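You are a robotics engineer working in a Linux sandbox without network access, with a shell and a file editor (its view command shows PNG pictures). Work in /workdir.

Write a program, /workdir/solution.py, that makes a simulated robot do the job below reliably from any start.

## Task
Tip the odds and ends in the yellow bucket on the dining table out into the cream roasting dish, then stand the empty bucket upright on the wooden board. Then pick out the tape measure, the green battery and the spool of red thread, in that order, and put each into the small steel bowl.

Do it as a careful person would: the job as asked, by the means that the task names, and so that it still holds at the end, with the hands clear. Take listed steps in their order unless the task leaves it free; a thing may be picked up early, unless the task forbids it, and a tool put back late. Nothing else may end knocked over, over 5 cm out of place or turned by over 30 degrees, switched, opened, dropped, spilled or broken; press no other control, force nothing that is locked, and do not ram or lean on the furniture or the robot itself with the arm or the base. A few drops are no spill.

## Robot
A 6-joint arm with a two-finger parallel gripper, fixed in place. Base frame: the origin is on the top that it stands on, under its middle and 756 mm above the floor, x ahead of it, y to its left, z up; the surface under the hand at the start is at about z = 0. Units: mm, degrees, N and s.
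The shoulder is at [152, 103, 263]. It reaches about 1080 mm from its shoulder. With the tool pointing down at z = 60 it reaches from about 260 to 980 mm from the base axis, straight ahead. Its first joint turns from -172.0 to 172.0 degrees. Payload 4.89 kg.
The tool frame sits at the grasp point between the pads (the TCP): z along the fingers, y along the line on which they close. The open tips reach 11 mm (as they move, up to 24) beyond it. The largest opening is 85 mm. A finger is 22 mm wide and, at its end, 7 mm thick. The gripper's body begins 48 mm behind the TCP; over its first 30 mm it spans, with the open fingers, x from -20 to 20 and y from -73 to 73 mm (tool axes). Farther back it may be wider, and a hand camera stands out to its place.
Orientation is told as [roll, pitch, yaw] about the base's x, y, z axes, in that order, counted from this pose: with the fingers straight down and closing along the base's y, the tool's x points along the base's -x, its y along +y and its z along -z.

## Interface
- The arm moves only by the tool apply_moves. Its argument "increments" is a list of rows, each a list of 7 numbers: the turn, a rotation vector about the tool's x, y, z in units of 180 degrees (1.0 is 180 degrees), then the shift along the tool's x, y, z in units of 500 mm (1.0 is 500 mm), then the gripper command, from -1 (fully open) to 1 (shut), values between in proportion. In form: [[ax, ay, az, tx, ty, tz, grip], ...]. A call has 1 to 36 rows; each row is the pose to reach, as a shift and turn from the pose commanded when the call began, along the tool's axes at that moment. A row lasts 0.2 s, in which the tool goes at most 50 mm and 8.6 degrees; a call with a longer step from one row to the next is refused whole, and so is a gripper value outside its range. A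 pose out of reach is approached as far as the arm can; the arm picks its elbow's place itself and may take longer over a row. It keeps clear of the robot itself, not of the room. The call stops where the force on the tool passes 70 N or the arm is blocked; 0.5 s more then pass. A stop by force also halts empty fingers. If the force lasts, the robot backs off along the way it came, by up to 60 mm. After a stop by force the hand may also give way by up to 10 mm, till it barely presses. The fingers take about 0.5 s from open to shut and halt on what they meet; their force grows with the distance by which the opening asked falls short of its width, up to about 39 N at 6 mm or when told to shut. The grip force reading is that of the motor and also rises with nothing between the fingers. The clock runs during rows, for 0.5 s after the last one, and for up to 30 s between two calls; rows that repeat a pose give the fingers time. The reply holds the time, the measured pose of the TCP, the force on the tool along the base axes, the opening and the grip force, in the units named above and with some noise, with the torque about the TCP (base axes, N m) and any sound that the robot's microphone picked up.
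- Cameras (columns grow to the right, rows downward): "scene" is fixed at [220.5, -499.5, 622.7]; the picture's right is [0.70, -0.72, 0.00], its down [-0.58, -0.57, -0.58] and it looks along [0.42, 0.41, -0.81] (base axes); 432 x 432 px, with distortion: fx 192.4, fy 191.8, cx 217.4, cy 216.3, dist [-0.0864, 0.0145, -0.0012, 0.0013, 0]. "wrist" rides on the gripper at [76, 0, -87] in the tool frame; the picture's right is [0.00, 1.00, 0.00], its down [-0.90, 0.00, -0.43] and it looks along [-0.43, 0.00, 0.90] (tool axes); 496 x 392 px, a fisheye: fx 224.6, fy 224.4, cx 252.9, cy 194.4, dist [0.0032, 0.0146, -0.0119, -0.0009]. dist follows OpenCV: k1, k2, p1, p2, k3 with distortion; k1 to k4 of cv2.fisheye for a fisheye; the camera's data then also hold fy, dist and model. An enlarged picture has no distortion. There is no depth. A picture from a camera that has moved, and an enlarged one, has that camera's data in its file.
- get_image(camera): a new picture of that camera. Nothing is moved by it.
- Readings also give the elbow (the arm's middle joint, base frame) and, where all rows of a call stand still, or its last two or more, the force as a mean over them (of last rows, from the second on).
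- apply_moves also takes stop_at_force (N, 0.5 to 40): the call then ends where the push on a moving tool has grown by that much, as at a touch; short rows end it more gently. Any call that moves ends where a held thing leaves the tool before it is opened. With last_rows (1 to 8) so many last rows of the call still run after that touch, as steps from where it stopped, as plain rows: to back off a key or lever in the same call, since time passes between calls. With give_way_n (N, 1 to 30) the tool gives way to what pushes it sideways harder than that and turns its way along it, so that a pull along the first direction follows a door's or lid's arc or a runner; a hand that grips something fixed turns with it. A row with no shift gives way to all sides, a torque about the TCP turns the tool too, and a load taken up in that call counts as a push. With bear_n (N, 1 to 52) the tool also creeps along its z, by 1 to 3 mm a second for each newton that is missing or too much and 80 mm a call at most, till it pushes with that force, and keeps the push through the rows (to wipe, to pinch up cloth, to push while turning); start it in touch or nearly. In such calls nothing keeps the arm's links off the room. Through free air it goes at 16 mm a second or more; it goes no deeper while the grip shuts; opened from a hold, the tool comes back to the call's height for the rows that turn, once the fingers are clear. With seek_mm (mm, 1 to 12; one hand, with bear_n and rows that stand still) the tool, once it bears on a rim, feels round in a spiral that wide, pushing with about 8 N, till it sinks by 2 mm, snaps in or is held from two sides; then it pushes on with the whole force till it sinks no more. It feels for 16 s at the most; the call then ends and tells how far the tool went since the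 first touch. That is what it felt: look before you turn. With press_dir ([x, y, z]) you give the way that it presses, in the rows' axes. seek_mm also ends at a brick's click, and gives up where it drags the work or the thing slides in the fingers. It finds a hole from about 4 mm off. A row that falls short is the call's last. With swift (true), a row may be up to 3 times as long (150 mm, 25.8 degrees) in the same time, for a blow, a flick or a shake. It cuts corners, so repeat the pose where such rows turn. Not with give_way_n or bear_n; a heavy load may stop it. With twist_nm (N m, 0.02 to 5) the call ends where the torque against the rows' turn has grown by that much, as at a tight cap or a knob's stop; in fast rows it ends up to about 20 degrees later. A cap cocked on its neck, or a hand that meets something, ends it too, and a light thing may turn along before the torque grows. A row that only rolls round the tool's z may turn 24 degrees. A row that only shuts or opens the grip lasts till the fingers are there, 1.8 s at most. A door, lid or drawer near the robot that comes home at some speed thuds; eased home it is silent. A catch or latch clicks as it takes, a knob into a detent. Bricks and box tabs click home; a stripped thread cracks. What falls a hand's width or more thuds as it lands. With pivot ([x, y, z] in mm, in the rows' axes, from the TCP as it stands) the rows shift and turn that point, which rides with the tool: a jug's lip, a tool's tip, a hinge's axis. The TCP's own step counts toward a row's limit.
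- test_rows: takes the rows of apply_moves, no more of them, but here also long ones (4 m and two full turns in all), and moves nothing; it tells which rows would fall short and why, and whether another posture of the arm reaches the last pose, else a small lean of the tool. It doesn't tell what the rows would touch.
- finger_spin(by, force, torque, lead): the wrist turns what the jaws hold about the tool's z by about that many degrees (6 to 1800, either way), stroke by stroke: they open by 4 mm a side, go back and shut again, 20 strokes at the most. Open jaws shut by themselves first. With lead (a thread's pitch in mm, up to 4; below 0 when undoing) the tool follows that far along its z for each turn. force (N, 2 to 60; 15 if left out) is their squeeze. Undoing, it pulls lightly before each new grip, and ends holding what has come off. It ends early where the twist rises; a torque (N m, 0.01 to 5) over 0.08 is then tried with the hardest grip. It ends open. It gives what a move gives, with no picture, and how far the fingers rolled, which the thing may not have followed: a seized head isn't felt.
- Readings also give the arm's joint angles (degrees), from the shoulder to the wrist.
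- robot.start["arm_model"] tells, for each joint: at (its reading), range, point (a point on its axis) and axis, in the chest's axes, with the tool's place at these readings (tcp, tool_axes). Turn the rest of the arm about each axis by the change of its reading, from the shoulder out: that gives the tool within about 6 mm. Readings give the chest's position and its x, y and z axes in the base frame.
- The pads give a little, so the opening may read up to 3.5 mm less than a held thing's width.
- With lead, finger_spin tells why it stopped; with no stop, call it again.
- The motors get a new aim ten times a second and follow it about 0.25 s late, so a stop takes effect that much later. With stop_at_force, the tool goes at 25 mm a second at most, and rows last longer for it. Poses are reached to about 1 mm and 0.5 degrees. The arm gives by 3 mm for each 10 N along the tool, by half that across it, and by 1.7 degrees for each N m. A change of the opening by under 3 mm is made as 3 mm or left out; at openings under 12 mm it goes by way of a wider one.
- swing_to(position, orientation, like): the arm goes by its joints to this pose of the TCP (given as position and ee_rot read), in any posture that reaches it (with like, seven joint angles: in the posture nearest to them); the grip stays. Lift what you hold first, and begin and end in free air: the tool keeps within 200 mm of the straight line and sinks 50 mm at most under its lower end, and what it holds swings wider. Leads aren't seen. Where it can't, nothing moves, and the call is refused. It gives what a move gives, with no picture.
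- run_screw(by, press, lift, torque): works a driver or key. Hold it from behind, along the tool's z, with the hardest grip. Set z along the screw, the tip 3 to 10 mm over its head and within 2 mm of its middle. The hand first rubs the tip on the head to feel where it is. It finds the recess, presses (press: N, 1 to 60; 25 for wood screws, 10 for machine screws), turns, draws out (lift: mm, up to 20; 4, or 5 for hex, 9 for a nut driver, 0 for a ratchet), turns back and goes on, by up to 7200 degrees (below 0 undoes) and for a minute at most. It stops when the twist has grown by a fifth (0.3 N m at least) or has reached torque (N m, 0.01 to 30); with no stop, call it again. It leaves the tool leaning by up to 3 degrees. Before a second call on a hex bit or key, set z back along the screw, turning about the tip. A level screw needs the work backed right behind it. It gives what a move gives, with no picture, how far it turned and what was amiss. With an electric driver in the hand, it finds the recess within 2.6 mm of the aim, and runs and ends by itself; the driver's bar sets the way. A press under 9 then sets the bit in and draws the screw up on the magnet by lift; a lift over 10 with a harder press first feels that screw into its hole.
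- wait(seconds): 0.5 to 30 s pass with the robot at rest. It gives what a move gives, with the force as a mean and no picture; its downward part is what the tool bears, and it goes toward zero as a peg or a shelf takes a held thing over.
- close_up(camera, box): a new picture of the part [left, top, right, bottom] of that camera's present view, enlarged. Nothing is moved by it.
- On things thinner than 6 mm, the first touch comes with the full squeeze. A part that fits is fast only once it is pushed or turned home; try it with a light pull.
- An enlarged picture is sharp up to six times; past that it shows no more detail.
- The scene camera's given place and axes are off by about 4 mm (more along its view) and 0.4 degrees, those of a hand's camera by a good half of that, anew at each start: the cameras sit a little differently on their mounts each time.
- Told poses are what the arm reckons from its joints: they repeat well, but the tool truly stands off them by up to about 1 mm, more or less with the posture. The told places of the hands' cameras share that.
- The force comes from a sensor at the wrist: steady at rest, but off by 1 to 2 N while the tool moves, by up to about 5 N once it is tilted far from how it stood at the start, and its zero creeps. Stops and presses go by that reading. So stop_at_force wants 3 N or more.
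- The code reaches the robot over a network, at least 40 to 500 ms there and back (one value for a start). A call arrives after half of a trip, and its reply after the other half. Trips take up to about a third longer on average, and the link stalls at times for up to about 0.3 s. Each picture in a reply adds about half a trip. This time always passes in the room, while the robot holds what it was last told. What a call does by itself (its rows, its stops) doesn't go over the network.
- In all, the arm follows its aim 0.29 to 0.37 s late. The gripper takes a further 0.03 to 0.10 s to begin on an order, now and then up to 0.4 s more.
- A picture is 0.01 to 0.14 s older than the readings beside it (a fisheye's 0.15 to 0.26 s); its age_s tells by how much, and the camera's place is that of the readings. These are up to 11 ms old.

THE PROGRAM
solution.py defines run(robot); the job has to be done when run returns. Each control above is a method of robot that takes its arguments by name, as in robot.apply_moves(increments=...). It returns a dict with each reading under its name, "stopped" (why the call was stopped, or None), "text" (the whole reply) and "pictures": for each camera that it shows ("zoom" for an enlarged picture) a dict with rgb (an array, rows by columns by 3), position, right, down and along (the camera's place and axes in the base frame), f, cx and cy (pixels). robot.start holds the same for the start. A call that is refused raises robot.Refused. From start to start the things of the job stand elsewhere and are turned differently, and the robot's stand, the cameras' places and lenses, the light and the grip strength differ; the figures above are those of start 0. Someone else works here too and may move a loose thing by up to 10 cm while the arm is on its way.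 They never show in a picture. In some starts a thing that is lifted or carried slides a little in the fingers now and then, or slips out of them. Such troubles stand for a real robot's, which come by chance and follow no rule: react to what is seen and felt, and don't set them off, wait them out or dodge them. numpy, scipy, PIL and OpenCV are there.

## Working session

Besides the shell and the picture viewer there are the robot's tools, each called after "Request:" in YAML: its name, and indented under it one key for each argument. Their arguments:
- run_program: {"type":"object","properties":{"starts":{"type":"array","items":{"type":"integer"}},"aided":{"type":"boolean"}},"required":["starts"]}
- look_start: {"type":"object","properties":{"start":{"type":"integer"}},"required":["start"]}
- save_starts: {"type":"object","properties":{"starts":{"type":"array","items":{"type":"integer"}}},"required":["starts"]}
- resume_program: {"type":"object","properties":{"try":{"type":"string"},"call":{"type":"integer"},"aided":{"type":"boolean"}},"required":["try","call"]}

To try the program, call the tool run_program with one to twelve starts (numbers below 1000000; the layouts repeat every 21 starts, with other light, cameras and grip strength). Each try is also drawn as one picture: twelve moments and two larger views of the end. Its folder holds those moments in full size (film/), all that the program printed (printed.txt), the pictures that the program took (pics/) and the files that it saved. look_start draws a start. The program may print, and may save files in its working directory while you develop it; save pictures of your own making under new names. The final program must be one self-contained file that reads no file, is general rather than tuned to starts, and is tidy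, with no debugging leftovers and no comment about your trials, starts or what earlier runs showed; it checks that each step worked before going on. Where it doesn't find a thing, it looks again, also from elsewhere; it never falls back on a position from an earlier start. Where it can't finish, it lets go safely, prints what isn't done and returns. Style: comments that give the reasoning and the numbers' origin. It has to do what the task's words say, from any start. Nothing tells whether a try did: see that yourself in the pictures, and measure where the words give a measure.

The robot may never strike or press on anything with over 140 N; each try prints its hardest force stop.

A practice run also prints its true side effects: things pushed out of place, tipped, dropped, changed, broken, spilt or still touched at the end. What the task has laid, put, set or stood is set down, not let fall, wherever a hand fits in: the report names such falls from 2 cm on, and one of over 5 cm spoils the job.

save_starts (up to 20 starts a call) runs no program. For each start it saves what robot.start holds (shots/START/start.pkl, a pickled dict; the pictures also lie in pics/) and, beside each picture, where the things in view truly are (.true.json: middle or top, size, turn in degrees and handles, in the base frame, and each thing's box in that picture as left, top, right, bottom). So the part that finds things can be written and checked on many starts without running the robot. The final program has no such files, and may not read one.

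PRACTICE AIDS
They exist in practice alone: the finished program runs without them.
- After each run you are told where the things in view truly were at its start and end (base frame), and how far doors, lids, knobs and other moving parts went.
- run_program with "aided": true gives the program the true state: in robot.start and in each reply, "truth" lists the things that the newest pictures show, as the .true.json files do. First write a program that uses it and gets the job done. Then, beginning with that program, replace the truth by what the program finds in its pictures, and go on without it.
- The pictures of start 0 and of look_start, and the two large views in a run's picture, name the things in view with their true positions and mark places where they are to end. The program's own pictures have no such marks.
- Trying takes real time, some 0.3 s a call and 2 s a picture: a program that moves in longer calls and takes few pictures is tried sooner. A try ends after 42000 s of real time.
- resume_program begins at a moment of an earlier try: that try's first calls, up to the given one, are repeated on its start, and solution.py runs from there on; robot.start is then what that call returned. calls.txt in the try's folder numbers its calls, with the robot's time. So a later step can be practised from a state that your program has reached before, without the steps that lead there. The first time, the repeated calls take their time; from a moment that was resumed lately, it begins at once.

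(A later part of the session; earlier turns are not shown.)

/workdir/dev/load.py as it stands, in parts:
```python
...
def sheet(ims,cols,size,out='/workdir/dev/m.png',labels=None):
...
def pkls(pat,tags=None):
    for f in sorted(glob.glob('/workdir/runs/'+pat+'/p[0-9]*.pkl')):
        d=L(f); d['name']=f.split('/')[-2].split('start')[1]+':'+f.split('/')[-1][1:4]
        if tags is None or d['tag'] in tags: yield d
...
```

```bash
cd /workdir; cat dev/src/20_arm.py dev/src/30_plan.py
```

```text
# ---------------------------------------------------------------- the arm's shape

# Link lengths, read off robot.start["arm_model"]. The upper arm and forearm work in an
# upright plane through the first joint's axis; the offsets are sideways from that plane.
SHOULDER = np.array([60.0, 0.0, 263.0])
UPPER_ARM, FOREARM, WRIST_LINK, HAND_LENGTH = 425.0, 392.0, 100.0, 242.0
UPPER_ARM_OFFSET, FOREARM_OFFSET, WRIST_OFFSET = 138.0, 7.0, 134.0
FULL_STRETCH = 806.0                            # of 817: the elbow stays bent by 19 degrees
# The joints' ranges less 3 degrees. The fifth is kept 20 degrees from 0 and 180, where the
# wrist is singular and the fourth joint would have to whip round.
JOINT_LOW = np.array([-167.0, -92.0, 18.0, -63.0, 20.0, -172.0])
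JOINT_HIGH = np.array([167.0, 109.0, 158.0, 270.0, 160.0, 172.0])
CAMERA_PLACE = np.array([76.0, 0.0, -87.0])     # tool frame
CAMERA_PITCH = 25.56                            # its view leans this far towards the fingers
MAX_GAP = 85.2

# Spheres that cover the hand, as x, y, z, radius in the tool frame: body, camera, the box
# opposite the camera, and the fingers' links. The pads are left to the finer finger model.
HAND_SPHERES = np.array([[0, 0, -250, 44], [0, 0, -205, 44], [0, 0, -160, 44], [0, 0, -118, 44],
                         [77, 0, -100, 25], [52, 0, -118, 18], [-46, 0, -104, 25],
                         [0, 52, -86, 22], [0, -52, -86, 22], [0, 0, -75, 26]], float)
FINGER_SPHERES = np.array([[0, s * y, z, r] for s in (1, -1)
                           for y, z, r in ((58, -48, 20), (48, -18, 14), (46, 2, 12))], float)


def plane_axes(q1):
    out = np.c_[np.cos(q1), np.sin(q1), np.zeros_like(q1)]
    return out, np.cross(UP, out)


def to_posture(p, R):
    """Tool poses as postures: first joint, reach and height of the forearm's end from the
    shoulder, slope of the wrist link, fifth and sixth joint (angles in radians)."""
    wrist = p - HAND_LENGTH * R[:, :, 2] - SHOULDER
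    distance = np.maximum(np.hypot(wrist[:, 0], wrist[:, 1]), WRIST_OFFSET)
    q1 = np.arctan2(wrist[:, 1], wrist[:, 0]) - np.arcsin(WRIST_OFFSET / distance)
    out, side = plane_axes(q1)
    link = np.cross(R[:, :, 2], side)
    sine = np.maximum(np.linalg.norm(link, axis=1), 1e-9)
    link /= sine[:, None]
    end = wrist - WRIST_LINK * link
    return np.c_[q1, np.sum(end * out, 1), end[:, 2],
                 np.arctan2(-link[:, 2], np.sum(link * out, 1)),
                 np.arctan2(sine, np.sum(R[:, :, 2] * side, 1)),
                 np.arctan2(np.sum(R[:, :, 1] * link, 1), -np.sum(R[:, :, 0] * link, 1))]


def from_posture(posture):
    q1, reach, height, slope, q5, q6 = (posture[:, [k]] for k in range(6))
    out, side = plane_axes(q1[:, 0])
    link = np.cos(slope) * out - np.sin(slope) * UP
    z = np.cos(q5) * side + np.sin(q5) * np.cross(side, link)
    x = np.sin(q6) * np.cross(link, z) - np.cos(q6) * link
    p = (SHOULDER + reach * out + height * UP + WRIST_OFFSET * side + WRIST_LINK * link
         + HAND_LENGTH * z)
    return p, np.stack([x, np.cross(z, x), z], axis=2)


def joints_of(posture):
    """Joint angles in degrees, elbow up."""
    q1, reach, height, slope, q5, q6 = posture.T
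    cosine = (reach ** 2 + height ** 2 - UPPER_ARM ** 2 - FOREARM ** 2) / (2 * UPPER_ARM * FOREARM)
    q3 = np.arccos(np.clip(cosine, -1, 1))
    q2 = np.arctan2(reach, height) - np.arctan2(FOREARM * np.sin(q3),
                                                UPPER_ARM + FOREARM * np.cos(q3))
    return np.degrees(np.c_[q1, q2, q3, q2 + q3 - slope, q5, q6])


def joint_room(posture):
    """Degrees left to the nearest joint limit for each posture (below 0: out of range)."""
    q = joints_of(posture)
    return np.minimum(q - JOINT_LOW, JOINT_HIGH - q).min(1)


def arm_spheres(p, R, fingers=True):
    """Centres (poses x spheres x 3) and radii of spheres that cover the arm and the hand."""
    posture = to_posture(p, R)
    out, side = plane_axes(posture[:, 0])
    q2 = np.radians(joints_of(posture)[:, [1]])
    elbow = SHOULDER + UPPER_ARM * (np.sin(q2) * out + np.cos(q2) * UP)
    end = SHOULDER + posture[:, [1]] * out + posture[:, [2]] * UP
    # From, to, count, radius at both ends; the radii are those of the housings and tubes.
    links = ((SHOULDER + UPPER_ARM_OFFSET * side, elbow + UPPER_ARM_OFFSET * side, 12, 53, 53),
             (elbow + 150 * side, elbow + 25 * side, 5, 57, 57),
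             (elbow + FOREARM_OFFSET * side, end + FOREARM_OFFSET * side, 14, 42, 41),
             (end - 12 * side, end + WRIST_OFFSET * side, 5, 43, 43),
             (end + WRIST_OFFSET * side, p - HAND_LENGTH * R[:, :, 2], 4, 44, 44))
    centres = [np.linspace(a, b, n, axis=1) for a, b, n, _, _ in links]
    radii = [np.linspace(r0, r1, n) for _, _, n, r0, r1 in links]
    hand = np.vstack([HAND_SPHERES, FINGER_SPHERES]) if fingers else HAND_SPHERES
    centres.append(p[:, None] + hand[:, :3] @ R.transpose(0, 2, 1))
    return np.concatenate(centres, axis=1), np.concatenate(radii + [hand[:, 3]])


LINK_SPHERES = 40                               # so many of those spheres come before the hand


def can_take(p, R, spare=0.0):
    """For each tool pose, whether the joints reach it with `spare` degrees left and the hand
    keeps off the arm. Short of that the controller may swing the arm into another posture."""
    centres, radii = arm_spheres(p, R)
    links, hand = slice(0, LINK_SPHERES - 9), slice(LINK_SPHERES + 1, None)
    gaps = (np.linalg.norm(centres[:, links, None] - centres[:, None, hand], axis=-1)
            - radii[links, None] - radii[hand])
    return (joint_room(to_posture(p, R)) > spare) & (gaps.min((1, 2)) > 4)


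def tip_reach(gap):
    """How far the fingertips are beyond the TCP: they swing on 57.5 mm links, which gives
    the stated 11 mm when open and 24 mm when shut."""
    return np.sqrt(57.5 ** 2 - (gap / 2 - 5.7) ** 2) - 33.0


def finger_boxes(gap):
    """The fingers and the palm as boxes (low corner, high corner) in the tool frame."""
    tip, boxes = tip_reach(gap), [([-20, -38, -95], [20, 38, -50])]
    # Half width, thickness outwards from the pad's face, and from and to behind the tip.
    for width, thick, near, far in ((11, 7.5, 0, 7), (11, 13, 7, 40), (17, 17, 40, 47),
                                    (15, 31, 47, 66)):
        boxes.append(([-width, gap / 2, tip - far], [width, gap / 2 + thick, tip - near]))
        boxes.append(([-width, -gap / 2 - thick, tip - far], [width, -gap / 2, tip - near]))
    return np.array(boxes, float)


def box_skin(low, high, step):
    axes = [np.linspace(a, b, max(2, int(round((b - a) / step)) + 1)) for a, b in zip(low, high)]
    grid = np.stack(np.meshgrid(*axes, indexing="ij"), -1).reshape(-1, 3)
    return grid[((grid == low) | (grid == high)).any(1)]


def hand_parts(gap):
    """Points of the convex parts of the hand that its own camera sees, in the tool frame."""
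    boxes = finger_boxes(gap)
    parts = [box_skin(low - 1, high + 1, 15) for low, high in boxes]
    for knuckle, side in ((parts[-2], 1), (parts[-1], -1)):
        for low, high in (([-20, 6, -75], [20, 20, -65]), ([-15, 40, -95], [15, 66, -75])):
            parts.append(np.vstack([knuckle, box_skin(low, high, 15) * [1, side, 1]]))
    return parts


# ---------------------------------------------------------------- what stands in the way

Block = namedtuple("Block", "pose half_x half_y corner bottom top")


def post(x, y, radius, top, bottom=0.0):
    return Block(standing(x, y), radius, radius, radius, bottom, top)


# The robot's own base plate, pedestal and camera mast.
ROBOT_STAND = [Block(standing(22, -45), 136, 174, 0, 0, 110), post(60, 0, 78, 330),
               post(-76, -170, 35, 1200)]


class World:
    """Where the things are thought to be, and how far points are from them."""

    def __init__(self):
        self.bucket = self.dish = self.board = self.bowl = None
        self.others = []                        # blocks round whatever else is on the table

    def blocks(self, skip=()):
        found = self.others if "stand" in skip else ROBOT_STAND + self.others
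        if self.bucket is not None and "bucket" not in skip:
            x, y, z = self.bucket.p
            grip = self.bucket.then(Pose(np.array([-145.0, 0, 0]), np.eye(3)))
            found = found + [post(x, y, 120, z + 150), post(x, y, 143, z + BUCKET_HEIGHT, z + 150),
                             Block(grip, 14, 48, 10, z + 222, z + 252)]
        if self.dish is not None and "dish" not in skip:
            found = found + [Block(self.dish, *DISH_HALF, DISH_CORNER, 0, DISH_HEIGHT)]
        if self.board is not None and "board" not in skip:
            found = found + [Block(self.board, *BOARD_HALF, 0, 0, BOARD_HEIGHT)]
        if self.bowl is not None and "bowl" not in skip:
            found = found + [post(*self.bowl.p[:2], BOWL_RIM, BOWL_HEIGHT)]
        return found

    def distance(self, points, skip=()):
        z = points[..., 2]
        best = np.full(z.shape, 1e3) if "table" in skip else z.copy()
        for block in self.blocks(skip):
            level = box_distance(block.pose.local(points), block.half_x, block.half_y, block.corner)
            upright = np.maximum(block.bottom - z, z - block.top)
            outside = np.hypot(np.maximum(level, 0), np.maximum(upright, 0))
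            best = np.minimum(best, outside + np.minimum(np.maximum(level, upright), 0))
        return best

    def arm_room(self, p, R, skip=(), fingers=True):
        """For each tool pose, the least gap between the arm and the things."""
        centres, radii = arm_spheres(p, R, fingers)
        # The upper arm's lower end sits on the pedestal, so the stand doesn't count for it.
        gaps = np.c_[self.distance(centres[:, :6], skip + ("stand",)),
                     self.distance(centres[:, 6:], skip)]
        return (gaps - radii).min(1)

    def path_room(self, poses, skip=(), fingers=True):
        """The same along a path; far below 0 where the joints can't follow it."""
        p, R = stack(poses)
        room = np.where(can_take(p, R), self.arm_room(p, R, skip, fingers), -1e3)
        jumps = np.abs(np.diff(to_posture(p, R)[:, [0, 3, 5]], axis=0)).max(1, initial=0) > np.pi / 2
        room[1:][jumps] = -1e3
        return room

    def bucket_room(self, buckets, grip, skip=()):
        """Least gap round a held bucket (to the things and to the arm's links) for each pose."""
        p, R = stack(buckets)
        room = self.distance(p[:, None] + BUCKET_SKIN @ R.transpose(0, 2, 1), ("bucket",) + skip)
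        centres, radii = arm_spheres(*stack([b.then(grip) for b in buckets]))
        local = (centres[:, :LINK_SPHERES] - p[:, None]) @ R
        level = np.hypot(local[..., 0], local[..., 1]) - BUCKET_RIM - 6
        upright = np.maximum(-local[..., 2], local[..., 2] - BUCKET_HEIGHT)
        links = np.hypot(np.maximum(level, 0), np.maximum(upright, 0)) - radii[:LINK_SPHERES]
        return np.minimum(room.min(1), links.min(1))


# ---------------------------------------------------------------- planning the free moves

WANTED_ROOM = 30.0                              # covers the errors of the pictures and the models


def shortfall(room):
    """How badly a path cuts into the wanted room, beyond what its two ends dictate."""
    steps = np.arange(len(room))
    due = np.minimum(room[0] + 4.0 * steps, room[-1] + 4.0 * steps[::-1])
    return float(np.max(np.minimum(due - 3.0, WANTED_ROOM) - room).clip(0))


def plan_transit(world, start, goal, load=None):
    """Tool poses from start to goal: straight if that is free, else in a raised arc.

    `load` holds points of a carried thing, in the tool frame. Returns None if all are blocked.
    """
    count = 8 + int(max(np.linalg.norm(goal.p - start.p) / 25, angle_between(start, goal) / 5))
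    paths = [line(start, goal, count)]
    ends = to_posture(*stack([start, goal]))
    count += int(np.degrees(np.abs(ends[1] - ends[0])[[0, 3, 5]].max()) / 5)
    for lift in (0, 50, 100, 170, 250, 350):
        rise = int(lift / 20)
        share = np.r_[np.zeros(rise), np.linspace(0, 1, count), np.ones(rise)]
        posture = ends[0] + share[:, None] * (ends[1] - ends[0])
        up = np.minimum(np.arange(len(share)), np.arange(len(share))[::-1]).clip(0, rise)
        top = ends[:, 2].min() + lift
        posture[:, 2] += np.maximum(top - posture[:, 2], 0) * up / max(rise, 1)
        posture[:, 2] = posture[:, 2].clip(None, FULL_STRETCH - 60)
        posture[1:-1, 1] = np.minimum(posture[1:-1, 1],
                                      np.sqrt(FULL_STRETCH ** 2 - posture[1:-1, 2] ** 2) - 1)
        paths.append([Pose(*x) for x in zip(*from_posture(posture))])
    best, best_cost = None, 22.0
    for path in paths:
        room = world.path_room(path)
        room[0] = max(room[0], room[1] - 20)    # the arm is there already, whatever the model says
        if load is not None:
            p, R = stack(path)
            room = np.minimum(room, world.distance(p[:, None] + load @ R.transpose(0, 2, 1)).min(1))
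        cost = shortfall(room) if room.min() > -100 else 1e3
        if cost < best_cost:
            best, best_cost = path, cost
        if cost == 0:
            break
    return best


def camera_pose(target, course, pitch, distance, spin=0.0):
    """The tool pose that aims the hand camera at target from this distance.

    The view is `pitch` degrees off the vertical towards `course`; spin turns the tool about it.
    The target shows 8 degrees above the picture's middle, well away from the fingers.
    """
    view = turn(np.cross(heading(course), UP), pitch)
    R = view @ turn(UP, course + spin) @ FINGERS_DOWN @ turn([0, 1, 0], CAMERA_PITCH - 8)
    return Pose(np.asarray(target, float) + distance * view[:, 2] - R @ CAMERA_PLACE, R)


def plan_look(world, now, target, distance, wish=(0.0, 0.0), avoid=()):
    """The reachable viewpoint on target that is nearest to the wished (course, pitch).

    Viewpoints close to those in `avoid` (camera places) are passed over.
    """
    outward = bearing(target - SHOULDER)
    wanted = turn(np.cross(heading(wish[0]), UP), wish[1])[:, 2]
    views = [(0.0, outward)] + [(pitch, outward + c) for pitch in (12, 24, 36, 48)
                                for c in range(-180, 180, 30)]
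    poses, costs = [], []
    for pitch, course in views:
        off = np.degrees(np.arccos(min(1.0, wanted @ turn(np.cross(heading(course), UP), pitch)[:, 2])))
        for swing in (0, -45, 45, -90, 90):
            for scale in (1.0, 1.3):
                poses.append(camera_pose(target, course, pitch, distance * scale,
                                         outward + swing - course))
                costs.append(off + 0.12 * abs(swing) + 40 * (scale - 1))
    p, R = stack(poses)
    room = np.where(can_take(p, R, 2), world.arm_room(p, R), -1e3)
    costs = np.array(costs) + 2.0 * np.maximum(WANTED_ROOM - room, 0)
    for place in avoid:
        costs += 100 * (np.linalg.norm(p + R @ CAMERA_PLACE - place, axis=1) < 0.25 * distance)
    for k in np.argsort(costs)[:12]:
        path = plan_transit(world, now, poses[k]) if room[k] > 12 else None
        if path:
            return path
    return None


# ---------------------------------------------------------------- planning with the bucket

# The fingers straddle the wall, leaning as it does, with the rim deep between them: the full
# bucket levers on them with up to 1.3 N m, which only the whole length of the pads can bear.
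RIM_DEPTH, WALL_LEAN = 44.0, 6.5
CARRY_HEIGHT = 105.0                            # of the foot: over dish and bowl, sag included
FULL_TILT, LEAST_TILT = 124, 106                # things slide out by about 100 degrees

Hold = namedtuple("Hold", "angle grip")         # where on the rim, and the tool in the bucket's frame


def rim_hold(angle, side):
    """The hold at this angle from the spout; side (1 or -1) says where the camera is."""
    out = heading(angle)
    lean = turn(np.cross(UP, out), WALL_LEAN)
    y, z = side * lean @ out, -lean @ UP
    return Hold(angle, Pose(out * 125.0 + UP * (BUCKET_HEIGHT - RIM_DEPTH),
                            np.c_[np.cross(y, z), y, z]))


def dish_run(dish, course):
    """Distance from the dish's middle to its inner wall along this course."""
    along = np.abs(dish.R.T @ heading(course))[:2]
    return float(np.min((np.array(DISH_HALF) - 10) / np.maximum(along, 1e-6)))


def tipping_path(world, hold, course, ahead, tilts):
    """Bucket poses that tip it towards `course`, over the side opposite the fingers.

    It starts upright, `ahead` mm past the dish's middle, where the hand camera sees the dish.
    From 70 degrees on (the wall is level at 84) the lip stays over the dish, well back from
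    the middle to give the things room to roll, and as low as the dish's rim allows.
    """
    forward = heading(course)
    lip = heading(hold.angle + 180) * BUCKET_RIM
    lip[2] = BUCKET_HEIGHT
    upright = turn(UP, course - hold.angle - 180)
    back = -0.5 * dish_run(world.dish, course)
    path = []
    for tilt in tilts:
        R = turn(np.cross(UP, forward), tilt) @ upright
        along = back + (ahead + BUCKET_SPOUT - back) * ramp(tilt, 70.0, 0.0)
        pose = Pose(world.dish.p + along * forward - R @ lip, R)
        # The bucket sags in the fingers by up to 9 degrees until its weight swings under them.
        gap = 13.0 + (CARRY_HEIGHT - DISH_HEIGHT - 13.0) * ramp(tilt, 85.0, 45.0)
        path.append(pose.shifted(UP * (DISH_HEIGHT + gap - pose.apply(BUCKET_SKIN)[:, 2].min())))
    return path


Tipping = namedtuple("Tipping", "cost course ahead limit")


def plan_tipping(world, hold):
    """The ways to tip the bucket with this hold, best first."""
    tilts = np.r_[0:100:10, 100:FULL_TILT + 1:3]
    options = []
    for course in world.dish.yaw + np.arange(0, 360, 15):
        for ahead in (240, 320, 160, 400, 50):
            path = tipping_path(world, hold, course, ahead, tilts)
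            # The lip is meant to come close to the dish; the arm must keep off it all the same.
            room = np.minimum(world.path_room([b.then(hold.grip) for b in path], ("bucket",)),
                              world.bucket_room(path, hold.grip, ("dish", "bowl")))
            good = int(np.argmax(np.r_[room, -1] < 12))
            if good == 0 or tilts[good - 1] < LEAST_TILT:
                continue
            limit = tilts[good - 1]
            cost = (0.25 * (160 - dish_run(world.dish, course)) + 1.5 * max(115 - limit, 0)
                    + 0.3 * (FULL_TILT - limit) + max(45 - room[:good].min(), 0)
                    + 0.04 * abs(240 - ahead))
            options.append(Tipping(cost, course, ahead, limit))
    return sorted(options)


def plan_carry(world, hold, start, goal):
    """Upright bucket poses from start to goal, as low as is free; None if there is no way."""
    sixth = to_posture(*stack([b.then(hold.grip) for b in (start, goal)]))
    # The bucket's turn is what the first and sixth joints do together, so it may be the long way.
    rough = np.degrees((sixth[1, 0] - sixth[0, 0]) - (sixth[1, 5] - sixth[0, 5]))
    spin = rough + wrap(goal.yaw - start.yaw - rough)
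    count = 4 + int(max(apart(start, goal) / 20, abs(spin) / 5))
    share = np.linspace(0, 1, count)
    across = np.cross(UP, goal.p - start.p) / max(apart(start, goal), 1.0)
    best, best_cost = None, 40.0
    for height in (0, 70, 210):
        for bow in (0, 70, -70, 150, -150):
            path = []
            for s in share:
                x, y, z = start.p + s * (goal.p - start.p) + bow * np.sin(np.pi * s) * across
                path.append(standing(x, y, start.yaw + s * spin, z + height))
            if height:
                path = line(start, path[0], 8)[:-1] + path + line(path[-1], goal, 8)[1:]
            room = np.minimum(world.path_room([b.then(hold.grip) for b in path], ("bucket",)),
                              world.bucket_room(path, hold.grip) - 10)
            cost = 2 * shortfall(room) + 0.08 * height + 0.02 * abs(bow)
            if room.min() > 0 and cost < best_cost:
                best, best_cost = path, cost
            if best_cost == 0:
                return best
    return best


def raised(bucket, height=CARRY_HEIGHT):
    return standing(*bucket.p[:2], bucket.yaw, height)


def plan_hold(world, now, to_tip):
    """A hold on the standing bucket that the arm can take, and the way to just above it.

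    The handle's side comes first: there the fingers also keep the handle from swinging, and
    the things leave over the spout. The other places are bare wall, clear of the handle's wire.
    """
    for angles in ((35, -35), (60, -60)):
        options = []
        for hold in (rim_hold(a, side) for a in angles for side in (1, -1)):
            tool = world.bucket.then(hold.grip)
            above = tool.shifted(-100 * tool.R[:, 2])
            lift = [b.then(hold.grip) for b in line(world.bucket, raised(world.bucket), 4)]
            if world.path_room([above] + lift, ("bucket",)).min() < 15:
                continue
            cost = 0.05 * abs(joints_of(to_posture(*stack([tool])))[0, 5])
            if to_tip:
                ways = (w for w in plan_tipping(world, hold)[:8] if plan_carry(
                    world, hold, raised(world.bucket),
                    tipping_path(world, hold, w.course, w.ahead, [0])[0]))
                way = next(ways, None)
                if way is None:
                    continue
                cost += way.cost
            path = plan_transit(world, now, above)
            if path:
                options.append((cost, hold, path))
        if options:
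            return min(options, key=lambda o: o[0])[1:]
    raise Unfinished("no hold on the bucket's rim is within reach")


def plan_standing(world, hold, start, spot):
    """The way to over `spot` on the board, by way of a pose from which the hand camera sees it.

    Returns the path to that viewpoint and the bucket's pose over the spot, or None.
    """
    options = []
    for yaw in range(0, 360, 20):
        over = standing(*spot[:2], yaw, CARRY_HEIGHT)
        down = [b.then(hold.grip) for b in line(over, raised(over, BOARD_HEIGHT), 3)]
        room = world.path_room(down, ("bucket",))
        if room.min() < 20 or not can_take(*stack(down), 6).all():
            continue
        for aside in (170, 90, 0):
            view = over.shifted(-aside * over.R @ heading(hold.angle))
            options.append((apart(start, view) / 10 + abs(wrap(yaw - start.yaw)) / 8
                            + (170 - aside) / 4, view, over))
    for _, view, over in sorted(options, key=lambda o: o[0]):
        path = plan_carry(world, hold, start, view)
        if path and plan_carry(world, hold, view, over):
            return path, over
    return None
```

```bash
cd /workdir; cat dev/src/40_motion.py dev/src/50_picture.py
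```

```text
# ---------------------------------------------------------------- moving

class Stopped(Exception):
    """A move ended early: the arm met something, or what it held has left the fingers."""


class Arm:
    """The robot's controls in terms of poses."""

    def __init__(self, robot):
        self.robot, self.reply = robot, robot.start
        self.opening = MAX_GAP                  # as last asked of the fingers

    @property
    def pose(self):
        R = Rotation.from_euler("xyz", self.reply["ee_rot"], degrees=True).as_matrix()
        return Pose(np.array(self.reply["position"], float), R @ FINGERS_DOWN)

    @property
    def gap(self):
        return float(self.reply["finger_gap"])

    def rows(self, poses):
        """Rows are counted from the measured pose, which cancels the arm's sag under a load."""
        here, grip = self.pose, float(np.clip(1 - 2 * self.opening / MAX_GAP, -1, 1))
        return [np.r_[Rotation.from_matrix(here.R.T @ x.R).as_rotvec() / np.pi,
                      here.local(x.p) / 500, grip].tolist() for x in poses]

    def send(self, poses, **options):
        self.reply = self.robot.apply_moves(increments=self.rows(poses), **options)
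        return self.reply["stopped"]

    def check(self, poses):
        """Rows that fall short may send the arm into another posture, blind to the room."""
        verdict = self.robot.test_rows(increments=self.rows(poses))["text"]
        if "would fall short" in verdict:
            raise Stopped(verdict)

    def follow(self, path, pace=1.0):
        """Goes along the poses at up to pace times 200 mm and 35 degrees a second."""
        path = [self.pose] + list(path)
        lengths = [max(np.linalg.norm(b.p - a.p) / 40, angle_between(a, b) / 7) / pace + 1e-6
                   for a, b in zip(path, path[1:])]
        marks = np.r_[0, np.cumsum(lengths)]
        # 22 full rows keep a call under half a turn; each call eases in and out and then rests
        # for two rows, so that the arm has caught up before a reading or a picture is taken.
        cuts = np.linspace(0, marks[-1], int(marks[-1] / 22) + 2)
        for begin, end in zip(cuts, cuts[1:]):
            count = int(end - begin) + 4
            speed = np.minimum(np.minimum(np.arange(1, count + 1), np.arange(count, 0, -1)) / 3, 1)
            places = np.interp(begin + (end - begin) * np.cumsum(speed) / speed.sum(), marks,
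                               np.arange(len(path))).clip(0, len(path) - 1.000001)
            rows = [blend(path[int(x)], path[int(x) + 1], x % 1) for x in places]
            self.check(rows)
            if self.send(rows + rows[-1:] * 2):
                raise Stopped(self.reply["stopped"])

    def feel(self, goal, force, step=5.0):
        """Goes straight to goal, `step` mm a row; True if a touch of this force ended it early."""
        start = self.pose
        count = int(max(np.linalg.norm(goal.p - start.p) / step, angle_between(start, goal) / 2)) + 2
        rows = line(start, goal, count)[1:]
        for k in range(0, len(rows), 34):
            part = rows[k:k + 34]
            self.check(part)
            if self.send(part + part[-1:], stop_at_force=force):
                return True
        return False

    def set_fingers(self, opening):
        self.opening = min(opening, MAX_GAP)
        self.send([self.pose] * 3)

    def withdraw(self, distance, pace=0.6):
        """Backs out along the fingers."""
        self.follow([self.pose.shifted(-distance * self.pose.R[:, 2])], pace)

    def picture(self, camera="wrist"):
        reply = self.robot.get_image(camera=camera)
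        return Picture(reply["pictures"][camera], self.pose, self.gap)

    def close_up(self, whole, middle, radius):
        """An enlarged picture of the ball of this radius round `middle`, as `whole` shows it."""
        (u, v), height, width = whole.project(middle), *whole.rgb.shape[:2]
        half = min(whole.focal[0] * radius / np.linalg.norm(middle - whole.place), 150)
        u, v = np.clip(u, half, width - half), np.clip(v, half, height - half)
        box = [int(x) for x in (u - half, v - half, u + half, v + half)]
        reply = self.robot.close_up(camera="wrist", box=box)
        return Picture(reply["pictures"]["zoom"], self.pose, self.gap)


# ---------------------------------------------------------------- pictures

class Picture:
    """A picture from the hand camera, with its lens model and its colour maps."""

    def __init__(self, data, tool, gap):
        self.rgb = np.asarray(data["rgb"])
        self.place = np.array(data["position"], float)
        self.axes = np.array([data["right"], data["down"], data["along"]], float)
        self.focal = np.array([data["f"], data.get("fy", data["f"])], float)
        self.centre = np.array([data["cx"], data["cy"]]) - 0.5     # counted from the first pixel's middle
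        self.fisheye = np.array(data["dist"], float) if data.get("model") == "fisheye" else None
        self.maps = colour_maps(self.rgb)
        hidden = np.any([self.cover(tool.apply(part)) for part in hand_parts(gap)], axis=0)
        if self.fisheye is not None:            # its picture circle ends 62 degrees off the axis
            rows, columns = np.indices(hidden.shape)
            hidden |= np.hypot(columns - self.centre[0], rows - self.centre[1]) > 1.08 * self.focal[0]
        self.hide(hidden, self.maps)

    def remount(self, error):
        """Corrects the camera's place and axes by a turn and a shift along its own axes."""
        self.place = self.place + error[3:] @ self.axes
        self.axes = Rotation.from_rotvec(error[:3]).as_matrix().T @ self.axes

    def project(self, points):
        """Pixels of points; those behind the camera land far outside the picture."""
        local = (np.asarray(points) - self.place) @ self.axes.T
        across = np.maximum(np.hypot(local[..., 0], local[..., 1]), 1e-9)
        angle = np.arctan2(across, local[..., 2])
        if self.fisheye is None:
            spread = np.tan(np.minimum(angle, 1.5))
        else:
            bend = np.polyval(np.r_[self.fisheye[::-1], 1], np.minimum(angle, 1.2) ** 2)
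            spread = angle * bend
        return self.centre + self.focal * local[..., :2] * (spread / across)[..., None]

    def rays(self, pixels):
        """Unit directions in the base frame through these pixels."""
        offset = (np.asarray(pixels, float) - self.centre) / self.focal
        spread = np.maximum(np.linalg.norm(offset, axis=-1, keepdims=True), 1e-9)
        angle = np.arctan(spread)
        for _ in range(0 if self.fisheye is None else 5):
            angle = spread / np.polyval(np.r_[self.fisheye[::-1], 1], np.minimum(angle, 1.2) ** 2)
        return np.concatenate([offset / spread * np.sin(angle), np.cos(angle)], -1) @ self.axes

    def cover(self, points):
        """Mask of the pixels that the convex body round these points takes up."""
        mask = np.zeros(self.rgb.shape[:2], np.uint8)
        outline = cv2.convexHull((self.project(points) * 8).astype(np.int32))
        return cv2.fillConvexPoly(mask, outline, 1, shift=3) > 0

    def sample(self, colour, points):
        """The colour map's values where the points show; NaN where that can't be told."""
        pixels = self.project(points)
        return ndimage.map_coordinates(self.maps[colour], [pixels[..., 1], pixels[..., 0]],
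                                       order=1, cval=np.nan)

    def hide(self, mask, colours):
        for colour in colours:
            self.maps[colour][mask] = np.nan


def colour_maps(rgb):
    """For each colour, how much each pixel has of it, from 0 to 1.

    Channel ratios don't change with the brightness. The ramps run from the ratios of the
    red-brown table or the cream dish to those of the thing, and are wide so that an edge
    still shows as a step under a colour cast.
    """
    r, g, b = (cv2.GaussianBlur(rgb.astype(np.float32), (0, 0), 0.7) + 6).transpose(2, 0, 1)
    maps = {"yellow": ramp(g / r, 0.45, 0.62) * ramp(b / g, 0.75, 0.4),
            "cream": ramp(b / r, 0.4, 0.7) * ramp(g, 90, 180),
            "wood": ramp(g / r, 0.55, 0.75) * ramp(b / g, 0.92, 0.75) * ramp(g, 60, 120),
            "steel": ramp(g / r, 0.6, 0.85) * ramp(b / g, 0.55, 0.7),
            "blue": ramp(b / r, 1.25, 1.6) * ramp(b / g, 1.15, 1.35),
            "green": ramp(g / r, 1.05, 1.5) * ramp(g / b, 1.0, 1.2),
            "red": ramp(g / r, 0.48, 0.36) * ramp(b / g, 0.75, 0.9) * ramp(r, 60, 100),
            "reel": ramp(b / r, 0.72, 0.45),
            "shade": g + b}
    maps["case"] = np.maximum(ramp(r, 150, 70), maps["blue"])
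    return maps
```

```bash
cd /workdir; cat dev/src/60_find.py; cat dev/shim.py dev/load.py dev/collect.py
```

```text
# ---------------------------------------------------------------- finding things

# `match` is the share of the visible outline that lies on an edge, `seen` the visible share.
Fit = namedtuple("Fit", "pose match seen")
# How freely a fit may turn about (degrees) and shift along (mm) the base's x, y and z.
ON_TABLE = (0, 0, 20, 50, 50, 0)
ROUND_ON_TABLE = (0, 0, 0, 50, 50, 0)
FREELY = (20, 20, 20, 20, 20, 20)


def find_edges(picture, colour, shape, pose, reach):
    """Outline points, their normals, and the distance and height of the colour's best step."""
    points, normals = shape.outline(pose.local(picture.place))
    points, normals = pose.apply(points), normals @ pose.R.T
    pixel = np.linalg.norm(points - picture.place, axis=1) / picture.focal[0]
    step = np.maximum(reach / 10, 0.6 * pixel)[:, None]
    offsets = step * np.arange(-13, 14)
    across = points[:, None] + offsets[..., None] * normals[:, None]
    values, shade = picture.sample(colour, across), picture.sample("shade", across)
    drop = sum(values[:, k:k + 21] - values[:, 6 - k:27 - k] for k in range(3)) / 3
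    visible = ~np.isnan(drop[:, 8:13]).any(1)
    # Of two like steps the nearer one is taken.
    drop = np.nan_to_num(drop) * (1 - 0.003 * np.arange(-10, 11) ** 2)
    distance = offsets[np.arange(len(drop)), drop.argmax(1) + 3]
    # The colour tells which edge it is; the plain shade, which doesn't saturate, just where.
    between = (offsets[:, 1:] + offsets[:, :-1]) / 2
    for _ in range(2):
        near = np.exp(-0.5 * ((between - distance[:, None]) / np.maximum(1.5 * pixel[:, None], step)) ** 2)
        weights = near * (np.nan_to_num(np.diff(shade)) ** 2 + 1)
        distance = (weights * between).sum(1) / weights.sum(1)
    return points[visible], normals[visible], distance[visible], drop.max(1)[visible], pixel[visible]


def robust_solve(slopes, distance, height, scale):
    """Least squares that plays down weak and stray edges; the unknowns are of the order of 1."""
    unknowns = np.zeros(slopes.shape[1])
    for _ in range(4):
        misfit = (distance - slopes @ unknowns) / scale
        weights = ramp(height, 0.08, 0.4) / (1 + misfit ** 2) ** 2 / (3 * scale)
        unknowns = np.linalg.solve(slopes.T @ (weights[:, None] * slopes) + np.eye(len(unknowns)),
                                   slopes.T @ (weights * distance))
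    return unknowns


def nudged(pose, move):
    return Pose(pose.p + move[3:], Rotation.from_rotvec(move[:3]).as_matrix() @ pose.R)


def fit_outline(pictures, colour, shape, pose, freedom, reaches):
    """Moves the pose till the shape's outline lies on the colour's edges in all the pictures."""
    spread = np.array(freedom, float) * np.repeat([np.pi / 180, 1], 3)
    for reach in reaches:
        found = [find_edges(p, colour, shape, pose, reach) for p in pictures]
        points, normals, distance, height, pixel = (np.concatenate(x) for x in zip(*found))
        slopes = np.c_[np.cross(points - pose.p, normals), normals] * spread
        move = robust_solve(slopes, distance, height, np.maximum(reach / 3, pixel))
        pose = nudged(pose, move * spread)
    hits = ramp(height, 0.08, 0.25) * ramp(np.abs(distance - slopes @ move) - pixel, 2.5, 0.5)
    return Fit(pose, hits.sum() / max(len(hits), 12), len(hits) / (72 * len(pictures)))


def mount_error(pictures, things):
    """How the camera truly sits on the hand: a turn and a shift along its own axes.

    The error turns with the hand while the things stay put, so pictures from different sides
    tell the two apart. `things` holds pairs of a large thing and its pose.
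    """
    mount = np.repeat([np.radians(0.3), 3.0], 3)    # the size of error that the maker states
    slopes, rest = [], []
    for k, (thing, pose) in enumerate(things):
        for picture in pictures:
            points, normals, *edges = find_edges(picture, thing.colour, thing.shape, pose, 10)
            own = np.zeros((len(points), len(things), 4))
            # Each thing may lie a little otherwise, and blur may widen it by a pixel or so.
            own[:, k] = np.c_[np.cross(points - pose.p, normals)[:, 2] * 0.1, normals[:, :2] * 20,
                              edges[2] * 0.5]
            camera = np.c_[np.cross(points - picture.place, normals) @ picture.axes.T,
                           normals @ picture.axes.T]
            slopes.append(np.c_[-camera * mount, own.reshape(len(points), -1)])
            rest.append(np.array(edges))
    distance, height, pixel = np.hstack(rest)
    return robust_solve(np.vstack(slopes), distance, height, np.maximum(pixel, 2))[:6] * mount


def likely_places(pictures, thing, middle, extent, floor=0.0):
    """Poses at which the thing's top stands out, in the pictures laid over its plane."""
    cell = 6.0
    x, y = np.meshgrid(*[np.arange(-extent, extent, cell) + m for m in middle[:2]])
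    plane = np.dstack([x, y, np.full(x.shape, floor + thing.top)])
    values = np.array([p.sample(thing.colour, plane) for p in pictures])
    known = np.sum(~np.isnan(values), axis=0)
    pooled = ((np.nansum(values, axis=0) + 0.03) / (known + 0.1)).astype(np.float32)
    span = np.arange(-36, 37) * cell
    patch = np.dstack(np.meshgrid(span, span) + (np.zeros((73, 73)),))
    yaws = range(0, 180, 10) if thing.half[0] != thing.half[1] else [0]
    scores = []
    for yaw in yaws:
        edge = box_distance(standing(0, 0, yaw).local(patch), *thing.half, thing.corner)
        inside, outside = (edge < 0) * (1 + 2.0 * (edge > -20)), (edge > 3) & (edge < 25)
        kernel = inside / inside.sum() - outside / outside.sum()
        scores.append(cv2.filter2D(pooled, -1, kernel.astype(np.float32)))
    best, turned = np.max(scores, axis=0), np.argmax(scores, axis=0)
    peaks = np.argwhere((best == ndimage.maximum_filter(best, 11)) & (best > 0.08))
    peaks = sorted(map(tuple, peaks), key=lambda k: -best[k])[:4]
    return [standing(x[k], y[k], yaws[turned[k]], floor) for k in peaks]


def find_large(pictures, thing, middle, extent, floor=0.0):
    """The best fit of a large thing that stands within `extent` of middle, or None."""
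    freedom = ON_TABLE if thing.half[0] != thing.half[1] else ROUND_ON_TABLE
    fits = [fit_outline(pictures, thing.colour, thing.shape, pose, freedom, (25, 15, 8, 5))
            for pose in likely_places(pictures, thing, middle, extent + 220, floor)]
    fits = [f for f in fits if f.seen > 0.2]
    return max(fits, key=lambda f: f.match, default=None)


def handle_heading(picture, bucket):
    """The bucket turned so that its handle lies on the white bar, and how clearly that shows."""
    yaws = np.arange(0, 360, 3)
    bar = HANDLE_GRIP + np.array([[-5, y, 2] for y in range(-36, 37, 6)])

    def whiteness(out):
        points = np.array([standing(*bucket.p[:2], yaw, bucket.p[2]).apply(bar - [out, 0, 0])
                           for yaw in yaws])
        return np.nan_to_num(picture.sample("cream", points)).mean(1)

    score = np.maximum(whiteness(0), whiteness(4)) - whiteness(20)
    return standing(*bucket.p[:2], yaws[score.argmax()], bucket.p[2]), score.max()




# ======================================================================== DEV SHIM
import pickle as _pk, sys as _sys, time as _time, traceback as _tb
_LOG = open('log.txt', 'a') if False else None
def log(*a):
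    with open('log.txt', 'a') as f: print(*a, file=f)
class _Spy:
    def __init__(s, robot):
        s._r = robot; s.start = robot.start; s.Refused = robot.Refused; s.n = 0; s.last = robot.start; s.truth = {}; s.tag = ''
        s._note(robot.start)
    def _note(s, r):
        for t in r.get('truth') or []: s.truth[t['name']] = t
    def _who(s):
        f = _sys._getframe(2); names = []
        while f and f.f_code.co_name not in ('run', '_run'):
            names.append(f.f_code.co_name); f = f.f_back
        return '<'.join(n for n in names if n not in ('send', 'picture', '<lambda>', '<listcomp>'))[:70]
    def __getattr__(s, name):
        def call(**kw):
            r = getattr(s._r, name)(**kw); s.n += 1; s._note(r)
            if name in ('get_image', 'close_up'):
                d = list(r['pictures'].values())[0]
                _pk.dump(dict(data=d, position=s.last['position'], ee_rot=s.last['ee_rot'], gap=s.last['finger_gap'], truth=dict(s.truth), seen=[t['name'] for t in r.get('truth') or []], tag=s.tag, who=s._who()), open('p%03d.pkl' % s.n, 'wb'))
                log(s.n, name, s.tag, s._who())
            elif name == 'apply_moves':
                s.last = r
                log(s.n, 't', r['t'], s._who(), 'rows', len(kw['increments']), 'p', r['position'], 'F', r['wrist_force'], 'gap', r['finger_gap'], r['grip_force'], *(['STOP', r['stopped']] if r['stopped'] else []), *[l for l in r['text'].split('\n') if 'sound' in l.lower() or 'heard' in l.lower()])
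            return r
        return call
import glob,sys,pickle,time,json
sys.path.insert(0,'/workdir/dev')
for f in sorted(glob.glob('/workdir/dev/src/[0-9]*.py')): exec(compile(open(f).read(),f,'exec'))
L=lambda f: pickle.load(open(f,'rb'))
def tool_of(d):
    # tool pose from a wrist picture's camera
    A=np.array([d['right'],d['down'],d['along']]).T
    c,s=np.cos(np.radians(CAMERA_PITCH)),np.sin(np.radians(CAMERA_PITCH))
    R=A@np.array([[0,1,0],[-c,0,-s],[-s,0,c]]); return Pose(d['position']-R@CAMERA_PLACE,R)
def sheet(ims,cols,size,out='/workdir/dev/m.png',labels=None):
    o=[]
    for k,im in enumerate(ims):
        im=np.asarray(im)
        if im.dtype!=np.uint8: im=(np.nan_to_num(im.astype(float)).clip(0,1)*255).astype(np.uint8)
        if im.ndim==2: im=np.dstack([im]*3)
        s=size/max(im.shape[:2]); im=cv2.resize(np.ascontiguousarray(im[:,:,::-1]),None,fx=s,fy=s,interpolation=cv2.INTER_AREA if s<1 else cv2.INTER_CUBIC)
        if labels: cv2.putText(im,str(labels[k]),(3,13),0,0.45,(0,255,0),1)
        o.append(im)
    H=max(i.shape[0] for i in o); W=max(i.shape[1] for i in o)
    o=[np.pad(i,((0,H-i.shape[0]),(0,W-i.shape[1]),(0,0))) for i in o]
    while len(o)%cols: o.append(o[0]*0)
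    cv2.imwrite(out,np.vstack([np.hstack(o[i:i+cols]) for i in range(0,len(o),cols)]))
def pose_in(d): return Pose(np.array(d['position'],float),Rotation.from_euler('xyz',d['ee_rot'],degrees=True).as_matrix()@FINGERS_DOWN)
def pic_of(d): return Picture(d['data'],pose_in(d),d['gap'])
def pkls(pat,tags=None):
    for f in sorted(glob.glob('/workdir/runs/'+pat+'/p[0-9]*.pkl')):
        d=L(f); d['name']=f.split('/')[-2].split('start')[1]+':'+f.split('/')[-1][1:4]
        if tags is None or d['tag'] in tags: yield d
NM={'bucket':'bucket','dish':'roasting dish','board':'bread board','bowl':'prep bowl','tape measure':'tape measure','battery':'battery','spool':'spool of thread'}
def draw(p,colour,shape,pose,reach=6,usemap=False,size=400,margin=12):
    pts,n,d,h,px=find_edges(p,colour,shape,pose,reach)
    uv=p.project(pose.apply(shape.corners)); lo=np.maximum(uv.min(0)-margin,0).astype(int); hi=np.minimum(uv.max(0)+margin,p.rgb.shape[1::-1]).astype(int)
    im=p.rgb if not usemap else np.dstack([(np.nan_to_num(p.maps[colour],nan=.3)*255).astype(np.uint8)]*3)
    im=im[lo[1]:hi[1],lo[0]:hi[0]]
    if im.size==0: return np.zeros((9,9,3),np.uint8)
    s=size/max(im.shape[:2]); im=cv2.resize(im,None,fx=s,fy=s,interpolation=cv2.INTER_CUBIC)
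    f=lambda X: ((p.project(X)-lo+.5)*s-.5).round().astype(int)
    for a,b,hh in zip(f(pts),f(pts+n*d[:,None]),h):
        cv2.circle(im,tuple(a),1,(0,0,255),-1)
        if hh>.1: cv2.circle(im,tuple(b),2,(0,255,0),1)
    return im
def run(robot):
    robot=_Spy(robot); arm=Arm(robot); w=World()
    def tp(n,d=0):
        t=robot.truth[n]; return standing(*t['centre'][:2],t['yaw']+d)
    def pic(tag):
        robot.tag=tag; return arm.picture()
    def go(goal): arm.follow(plan_transit(w,arm.pose,goal))
    def look(tag,target,d,wish=(0,0),avoid=()):
        arm.follow(plan_look(w,arm.pose,np.array(target,float),d,wish,avoid)); return pic(tag)
    arm.follow([arm.pose.shifted(UP*max(450-arm.pose.p[2],0))])
    B=[-70,-40,-10,20]
    if bearing(arm.pose.p-SHOULDER)>-25: B=B[::-1]
    for a in B:
        go(camera_pose(SHOULDER*[1,1,0]+500*heading(a),a,0,630)); pic('survey')
    w.bucket,w.dish,w.board,w.bowl=tp('bucket',90),tp('roasting dish'),tp('bread board'),tp('prep bowl')
    B=tp('bucket'); B0=standing(304,-332,-45)
    for (x,y),r,h in (((297,127),22,265),((509,340),22,265),((297,127),45,60),((509,340),45,60),((764,127),140,105)):
        p=B.apply(B0.local([x,y,0])); w.others.append(post(p[0],p[1],r,h))
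    for k in range(3):
        look('bucket',w.bucket.p+[0,0,265],300); w.bucket=tp('bucket',90)
        hold,path=plan_hold(w,arm.pose,True); arm.opening=55; arm.follow(path); pic('above')
        if apart(w.bucket,tp('bucket',90))<5: break
        log('MOVED bucket'); w.bucket=tp('bucket',90)
    if arm.feel(w.bucket.then(hold.grip),8): raise Unfinished('touch')
    arm.set_fingers(0); pic('gripped')
    arm.follow([raised(w.bucket).then(hold.grip)],0.5); pic('lifted')
    def held(): return arm.pose.then(hold.grip.inverse())
    def tools(path): return [b.then(hold.grip) for b in path]
    start=raised(w.bucket)
    for k in range(3):
        for way in plan_tipping(w,hold):
            hov=tipping_path(w,hold,way.course,way.ahead,[0])[0]
            path=plan_carry(w,hold,start,hov)
            if path: break
        arm.follow(tools(path),0.7); pic('hover'); start=hov
        if apart(w.dish,tp('roasting dish'))<10: break
        log('MOVED dish'); w.dish=tp('roasting dish')
    log('way',way,hold.angle)
    T=lambda t: tools(tipping_path(w,hold,way.course,way.ahead,t))
    arm.follow(T(np.linspace(0,70,8)),0.7); arm.follow(T(np.linspace(70,way.limit,12)),0.25); arm.send([arm.pose]*5); pic('tipped')
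    arm.follow(T(np.linspace(way.limit,70,12)),0.6); arm.follow(T(np.linspace(70,0,8)),0.8); pic('emptied')
    for k in range(3):
        path,over=plan_standing(w,hold,start,w.board.p)
        arm.follow(tools(path),0.8); pic('board'); start=path[-1]
        if apart(w.board,tp('bread board'))<5: break
        log('MOVED board'); w.board=tp('bread board')
    arm.follow(tools(plan_carry(w,hold,start,over)),0.8); pic('over')
    arm.follow(tools([raised(over,45)]),0.5)
    arm.feel(raised(over,10).then(hold.grip),5,2.0); pic('down')
    arm.set_fingers(55); arm.withdraw(100); w.bucket=raised(over,16)
    look('stood',w.bucket.p+[0,0,265],300); w.bucket=raised(tp('bucket',90),16); w.dish=tp('roasting dish')
    arm.opening=MAX_GAP
    p=look('bowl',w.bowl.p+[0,0,40],260); arm.close_up(p,w.bowl.p+[0,0,40],95)
    p=look('dish',w.dish.p,330); arm.close_up(p,w.dish.p,200)
    for x,y in ((0,-130),(0,130)):
        c=w.dish.apply([x,y,240]); d=w.dish.p-c
        p=look('items',w.dish.p,265,(bearing(d),28))
        for n in ('tape measure','battery','spool of thread'):
            robot.tag='zoom '+n
            if n in robot.truth: arm.close_up(p,np.array(robot.truth[n]['centre']),70)
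    print('ok')
```

```bash
cd /workdir; ls runs; cat dev/layouts.py; cat dev/t.py; cat dev/t3.py; cat dev/see.py; nproc; free -g
```

```text
003_start0
004_start0
006_start0
006_start21
006_start42
006_start84
007_start0
008_start0
009_start0
010_start22
010_start23
010_start24
010_start25
010_start26
010_start27
010_start28
010_start29
010_start30
010_start31
010_start32
010_start34
011_start34
012_start22
012_start34
import json,pickle,numpy as np
def truth(s):
    T={}
    for k in (s%21,s%21+21):
        try:
            for c in ['scene','wrist']:
                for t in json.load(open(f'/workdir/shots/{k}/pics/000_{c}.true.json'))['things']: T.setdefault(t['name'],t)
        except FileNotFoundError: pass
    return T
def make_world(s,g):
    T=truth(s); w=g['World'](); st=g['standing']
    f=lambda n,d=0: st(*T[n]['centre'][:2],T[n]['yaw']+d)
    w.bucket=f('bucket',90); w.dish=f('roasting dish'); w.board=f('bread board'); w.bowl=f('prep bowl')
    B=f('bucket'); B0=st(304,-332,-45)
    for (x,y),r,h in (((297,127),22,265),((509,340),22,265),((297,127),45,60),((509,340),45,60),((764,127),140,105)):
        p=B.apply(B0.local([x,y,0])); w.others.append(g['post'](p[0],p[1],r,h))
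    return w
exec(open('/workdir/dev/load.py').read())
import layouts
for s in range(21):
    w=layouts.make_world(s,globals()); t=time.time()
    now=camera_pose([500,-250,0],-30,0,630)
    try:
        look=plan_look(w,now,w.bucket.p+[0,0,265],300)
        hold,path=plan_hold(w,look[-1],True)
        for way in plan_tipping(w,hold):
            hov=tipping_path(w,hold,way.course,way.ahead,[0])[0]
            c=plan_carry(w,hold,raised(w.bucket),hov)
            if c: break
        st=plan_standing(w,hold,hov,w.board.p)
        q=joints_of(to_posture(*stack([b.then(hold.grip) for b in (w.bucket,hov,tipping_path(w,hold,way.course,way.ahead,[way.limit])[0])]))).round().astype(int)
        print(s,hold.angle,'cost %.0f rel %.0f run %.0f ahead %d lim %d'%(way.cost,wrap(way.course-bearing(w.dish.p-SHOULDER)),dish_run(w.dish,way.course),way.ahead,way.limit),'z',max(b.p[2] for b in c),'st',round(apart(st[0][-1],st[1])),max(b.p[2] for b in st[0]),q[:2,5],q[2,3:],'%.1fs'%(time.time()-t))
    except Exception as e: print(s,'FAIL',repr(e))
exec(open('/workdir/dev/load.py').read())
TH=[BUCKET,DISH,BOARD,BOWL]; runs=sorted(glob.glob('runs/009*')+glob.glob('runs/010*')); A=[];Y=[];H=[];PX=[];KIND=[];NZ=[];TOP=[]
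N=6*len(runs)+3*4+3
for i,run in enumerate(runs):
    for d in pkls(run[5:],('survey','bucket','above','dish','items','bowl')):
        if run[-2:] in('22','23') and d['tag'] in('dish','items','bowl'): continue
        p=pic_of(d); T=d['truth']
        def tp(th): t=T[NM[th.name]]; return standing(*t['centre'][:2],t['yaw'],t['foot_top_z'][0])
        p.hide(p.cover(tp(BUCKET).apply(BUCKET_SKIN)),('cream','wood','steel'))
        for j,th in enumerate(TH):
            if NM[th.name] not in d['seen'] or (th is BUCKET and d['tag'] in('dish','items','bowl')): continue
            pts,n,dist,h,px=find_edges(p,th.colour,th.shape,tp(th),12)
            S=np.zeros((len(pts),N)); S[:,6*i:6*i+6]=-np.c_[np.cross(pts-p.place,n)@p.axes.T*np.radians(1),n@p.axes.T]
            top=(pts[:,2]>th.top-10)|(th is not BUCKET)
            S[:,6*len(runs)+3*j:6*len(runs)+3*j+3]=np.c_[np.hypot(n[:,0],n[:,1])*top,n[:,2]*top,(px if th is not BUCKET else 1.*~top)]
            v=pts-p.place; r=np.linalg.norm(v,axis=1); u=v/r[:,None]; c=u@p.axes[2]; rad=u*c[:,None]-p.axes[2]; rad/=np.linalg.norm(rad,axis=1)[:,None]+1e-9; th_=np.arccos(c.clip(-1,1))
            fish=p.fisheye is not None
            S[:,-3]=np.sum(rad*n,1)*r*th_*0.01*fish; S[:,-2]=n@p.axes[0]*px*fish; S[:,-1]=n@p.axes[1]*px*fish
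            NZ.append(n[:,2]);TOP.append(pts[:,2]-tp(th).p[2]);A.append(S);Y.append(dist);H.append(h);PX.append(px);KIND+= [(j,d['tag'])]*len(px)
A=np.vstack(A);Y,H,PX=map(np.concatenate,(Y,H,PX)); x=np.zeros(N)
for it in range(10):
    r=(Y-A@x); s=PX*(3 if it<3 else 0.8)+.3; w=ramp(H,.1,.4)/(1+(r/s)**2)**2/s**2; x=np.linalg.solve(A.T@(w[:,None]*A)+.05*np.eye(N),A.T@(w*Y))
np.set_printoptions(suppress=True,precision=2,linewidth=150)
C=x[:6*len(runs)].reshape(-1,6); print('mean',C.mean(0),'sd',C.std(0)); print(x[6*len(runs):-3].reshape(4,3),x[-3:])
r=Y-A@x

NZ=np.concatenate(NZ);TOP=np.concatenate(TOP); r=Y-A[:,:6*len(runs)]@x[:6*len(runs)]; J=np.array([k[0] for k in KIND])
for j,th in enumerate(TH):
  for nm,sel in (('top',TOP>th.top-8),('low',TOP<4)):
    o=[]
    for lo in np.arange(-1,1,.2):
        m=(J==j)&sel&(NZ>=lo)&(NZ<lo+.2)&(H>.25)
        if m.sum()>20: o.append('%.1f:%.1f(%.1f)'%(lo+.1,np.median(r[m]),np.median(PX[m])))
    print(th.name,nm,*o)
pickle.dump({run[-2:]:np.r_[np.radians(c[:3]),c[3:]] for run,c in zip(runs,C)},open('dev/cal.pkl','wb'))
exec(open('/workdir/dev/load.py').read())
# see.py COLS SIZE files...
fs=sys.argv[3:]; D=[L(f) for f in fs]
sheet([d['data']['rgb'] for d in D],int(sys.argv[1]),int(sys.argv[2]),labels=[f.split('/')[-1][1:4]+' '+d['tag'] for f,d in zip(fs,D)])
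2
               total        used        free      shared  buff/cache   available
Mem:               3           0           3           0           0           3
Swap:              0           0           0
```

View /workdir/start0/pics/000_scene.png

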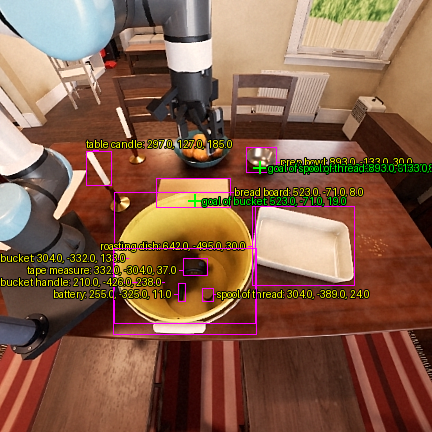

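```bash
cd /workdir; cat > dev/t2.py <<'E'
exec(open('/workdir/dev/load.py').read())
D=[d for d in pkls('01[02]*',('dish',)) if d['data'].get('model')!='fisheye']
D+=[d for d in pkls('009*',('dish',)) if d['data'].get('model')!='fisheye']
print(len(D),[d['data']['rgb'].shape for d in D][:2])
sheet([d['data']['rgb'] for d in D],5,330,labels=[d['name'] for d in D])
print(json.dumps(D[0]['truth']['tape measure']),json.dumps(D[0]['truth']['battery']),json.dumps(D[0]['truth']['spool of thread']), list(D[0]['truth']))
E
python3 dev/t2.py
```

```text
10 [(496, 496, 3), (496, 496, 3)]
{"name": "tape measure", "centre": [707.0, -206.0, 31.0], "size": [72.0, 32.0, 67.0], "yaw": 10.0, "tilt": 86, "foot_top_z": [12.0, 50.0]} {"name": "battery", "centre": [655.0, -247.0, 37.0], "size": [14.0, 49.0, 14.0], "yaw": -107.0, "tilt": 61, "foot_top_z": [14.0, 60.0]} {"name": "spool of thread", "centre": [759.0, -213.0, 36.0], "size": [30.0, 30.0, 40.0], "yaw": 4.0, "tilt": 84, "foot_top_z": [13.0, 59.0]} ['bucket', 'roasting dish', 'bread board', 'tape measure', 'prep bowl', 'battery', 'spool of thread', 'bucket handle', 'table candle', 'orange', 'candlestick', 'fruit bowl']
```

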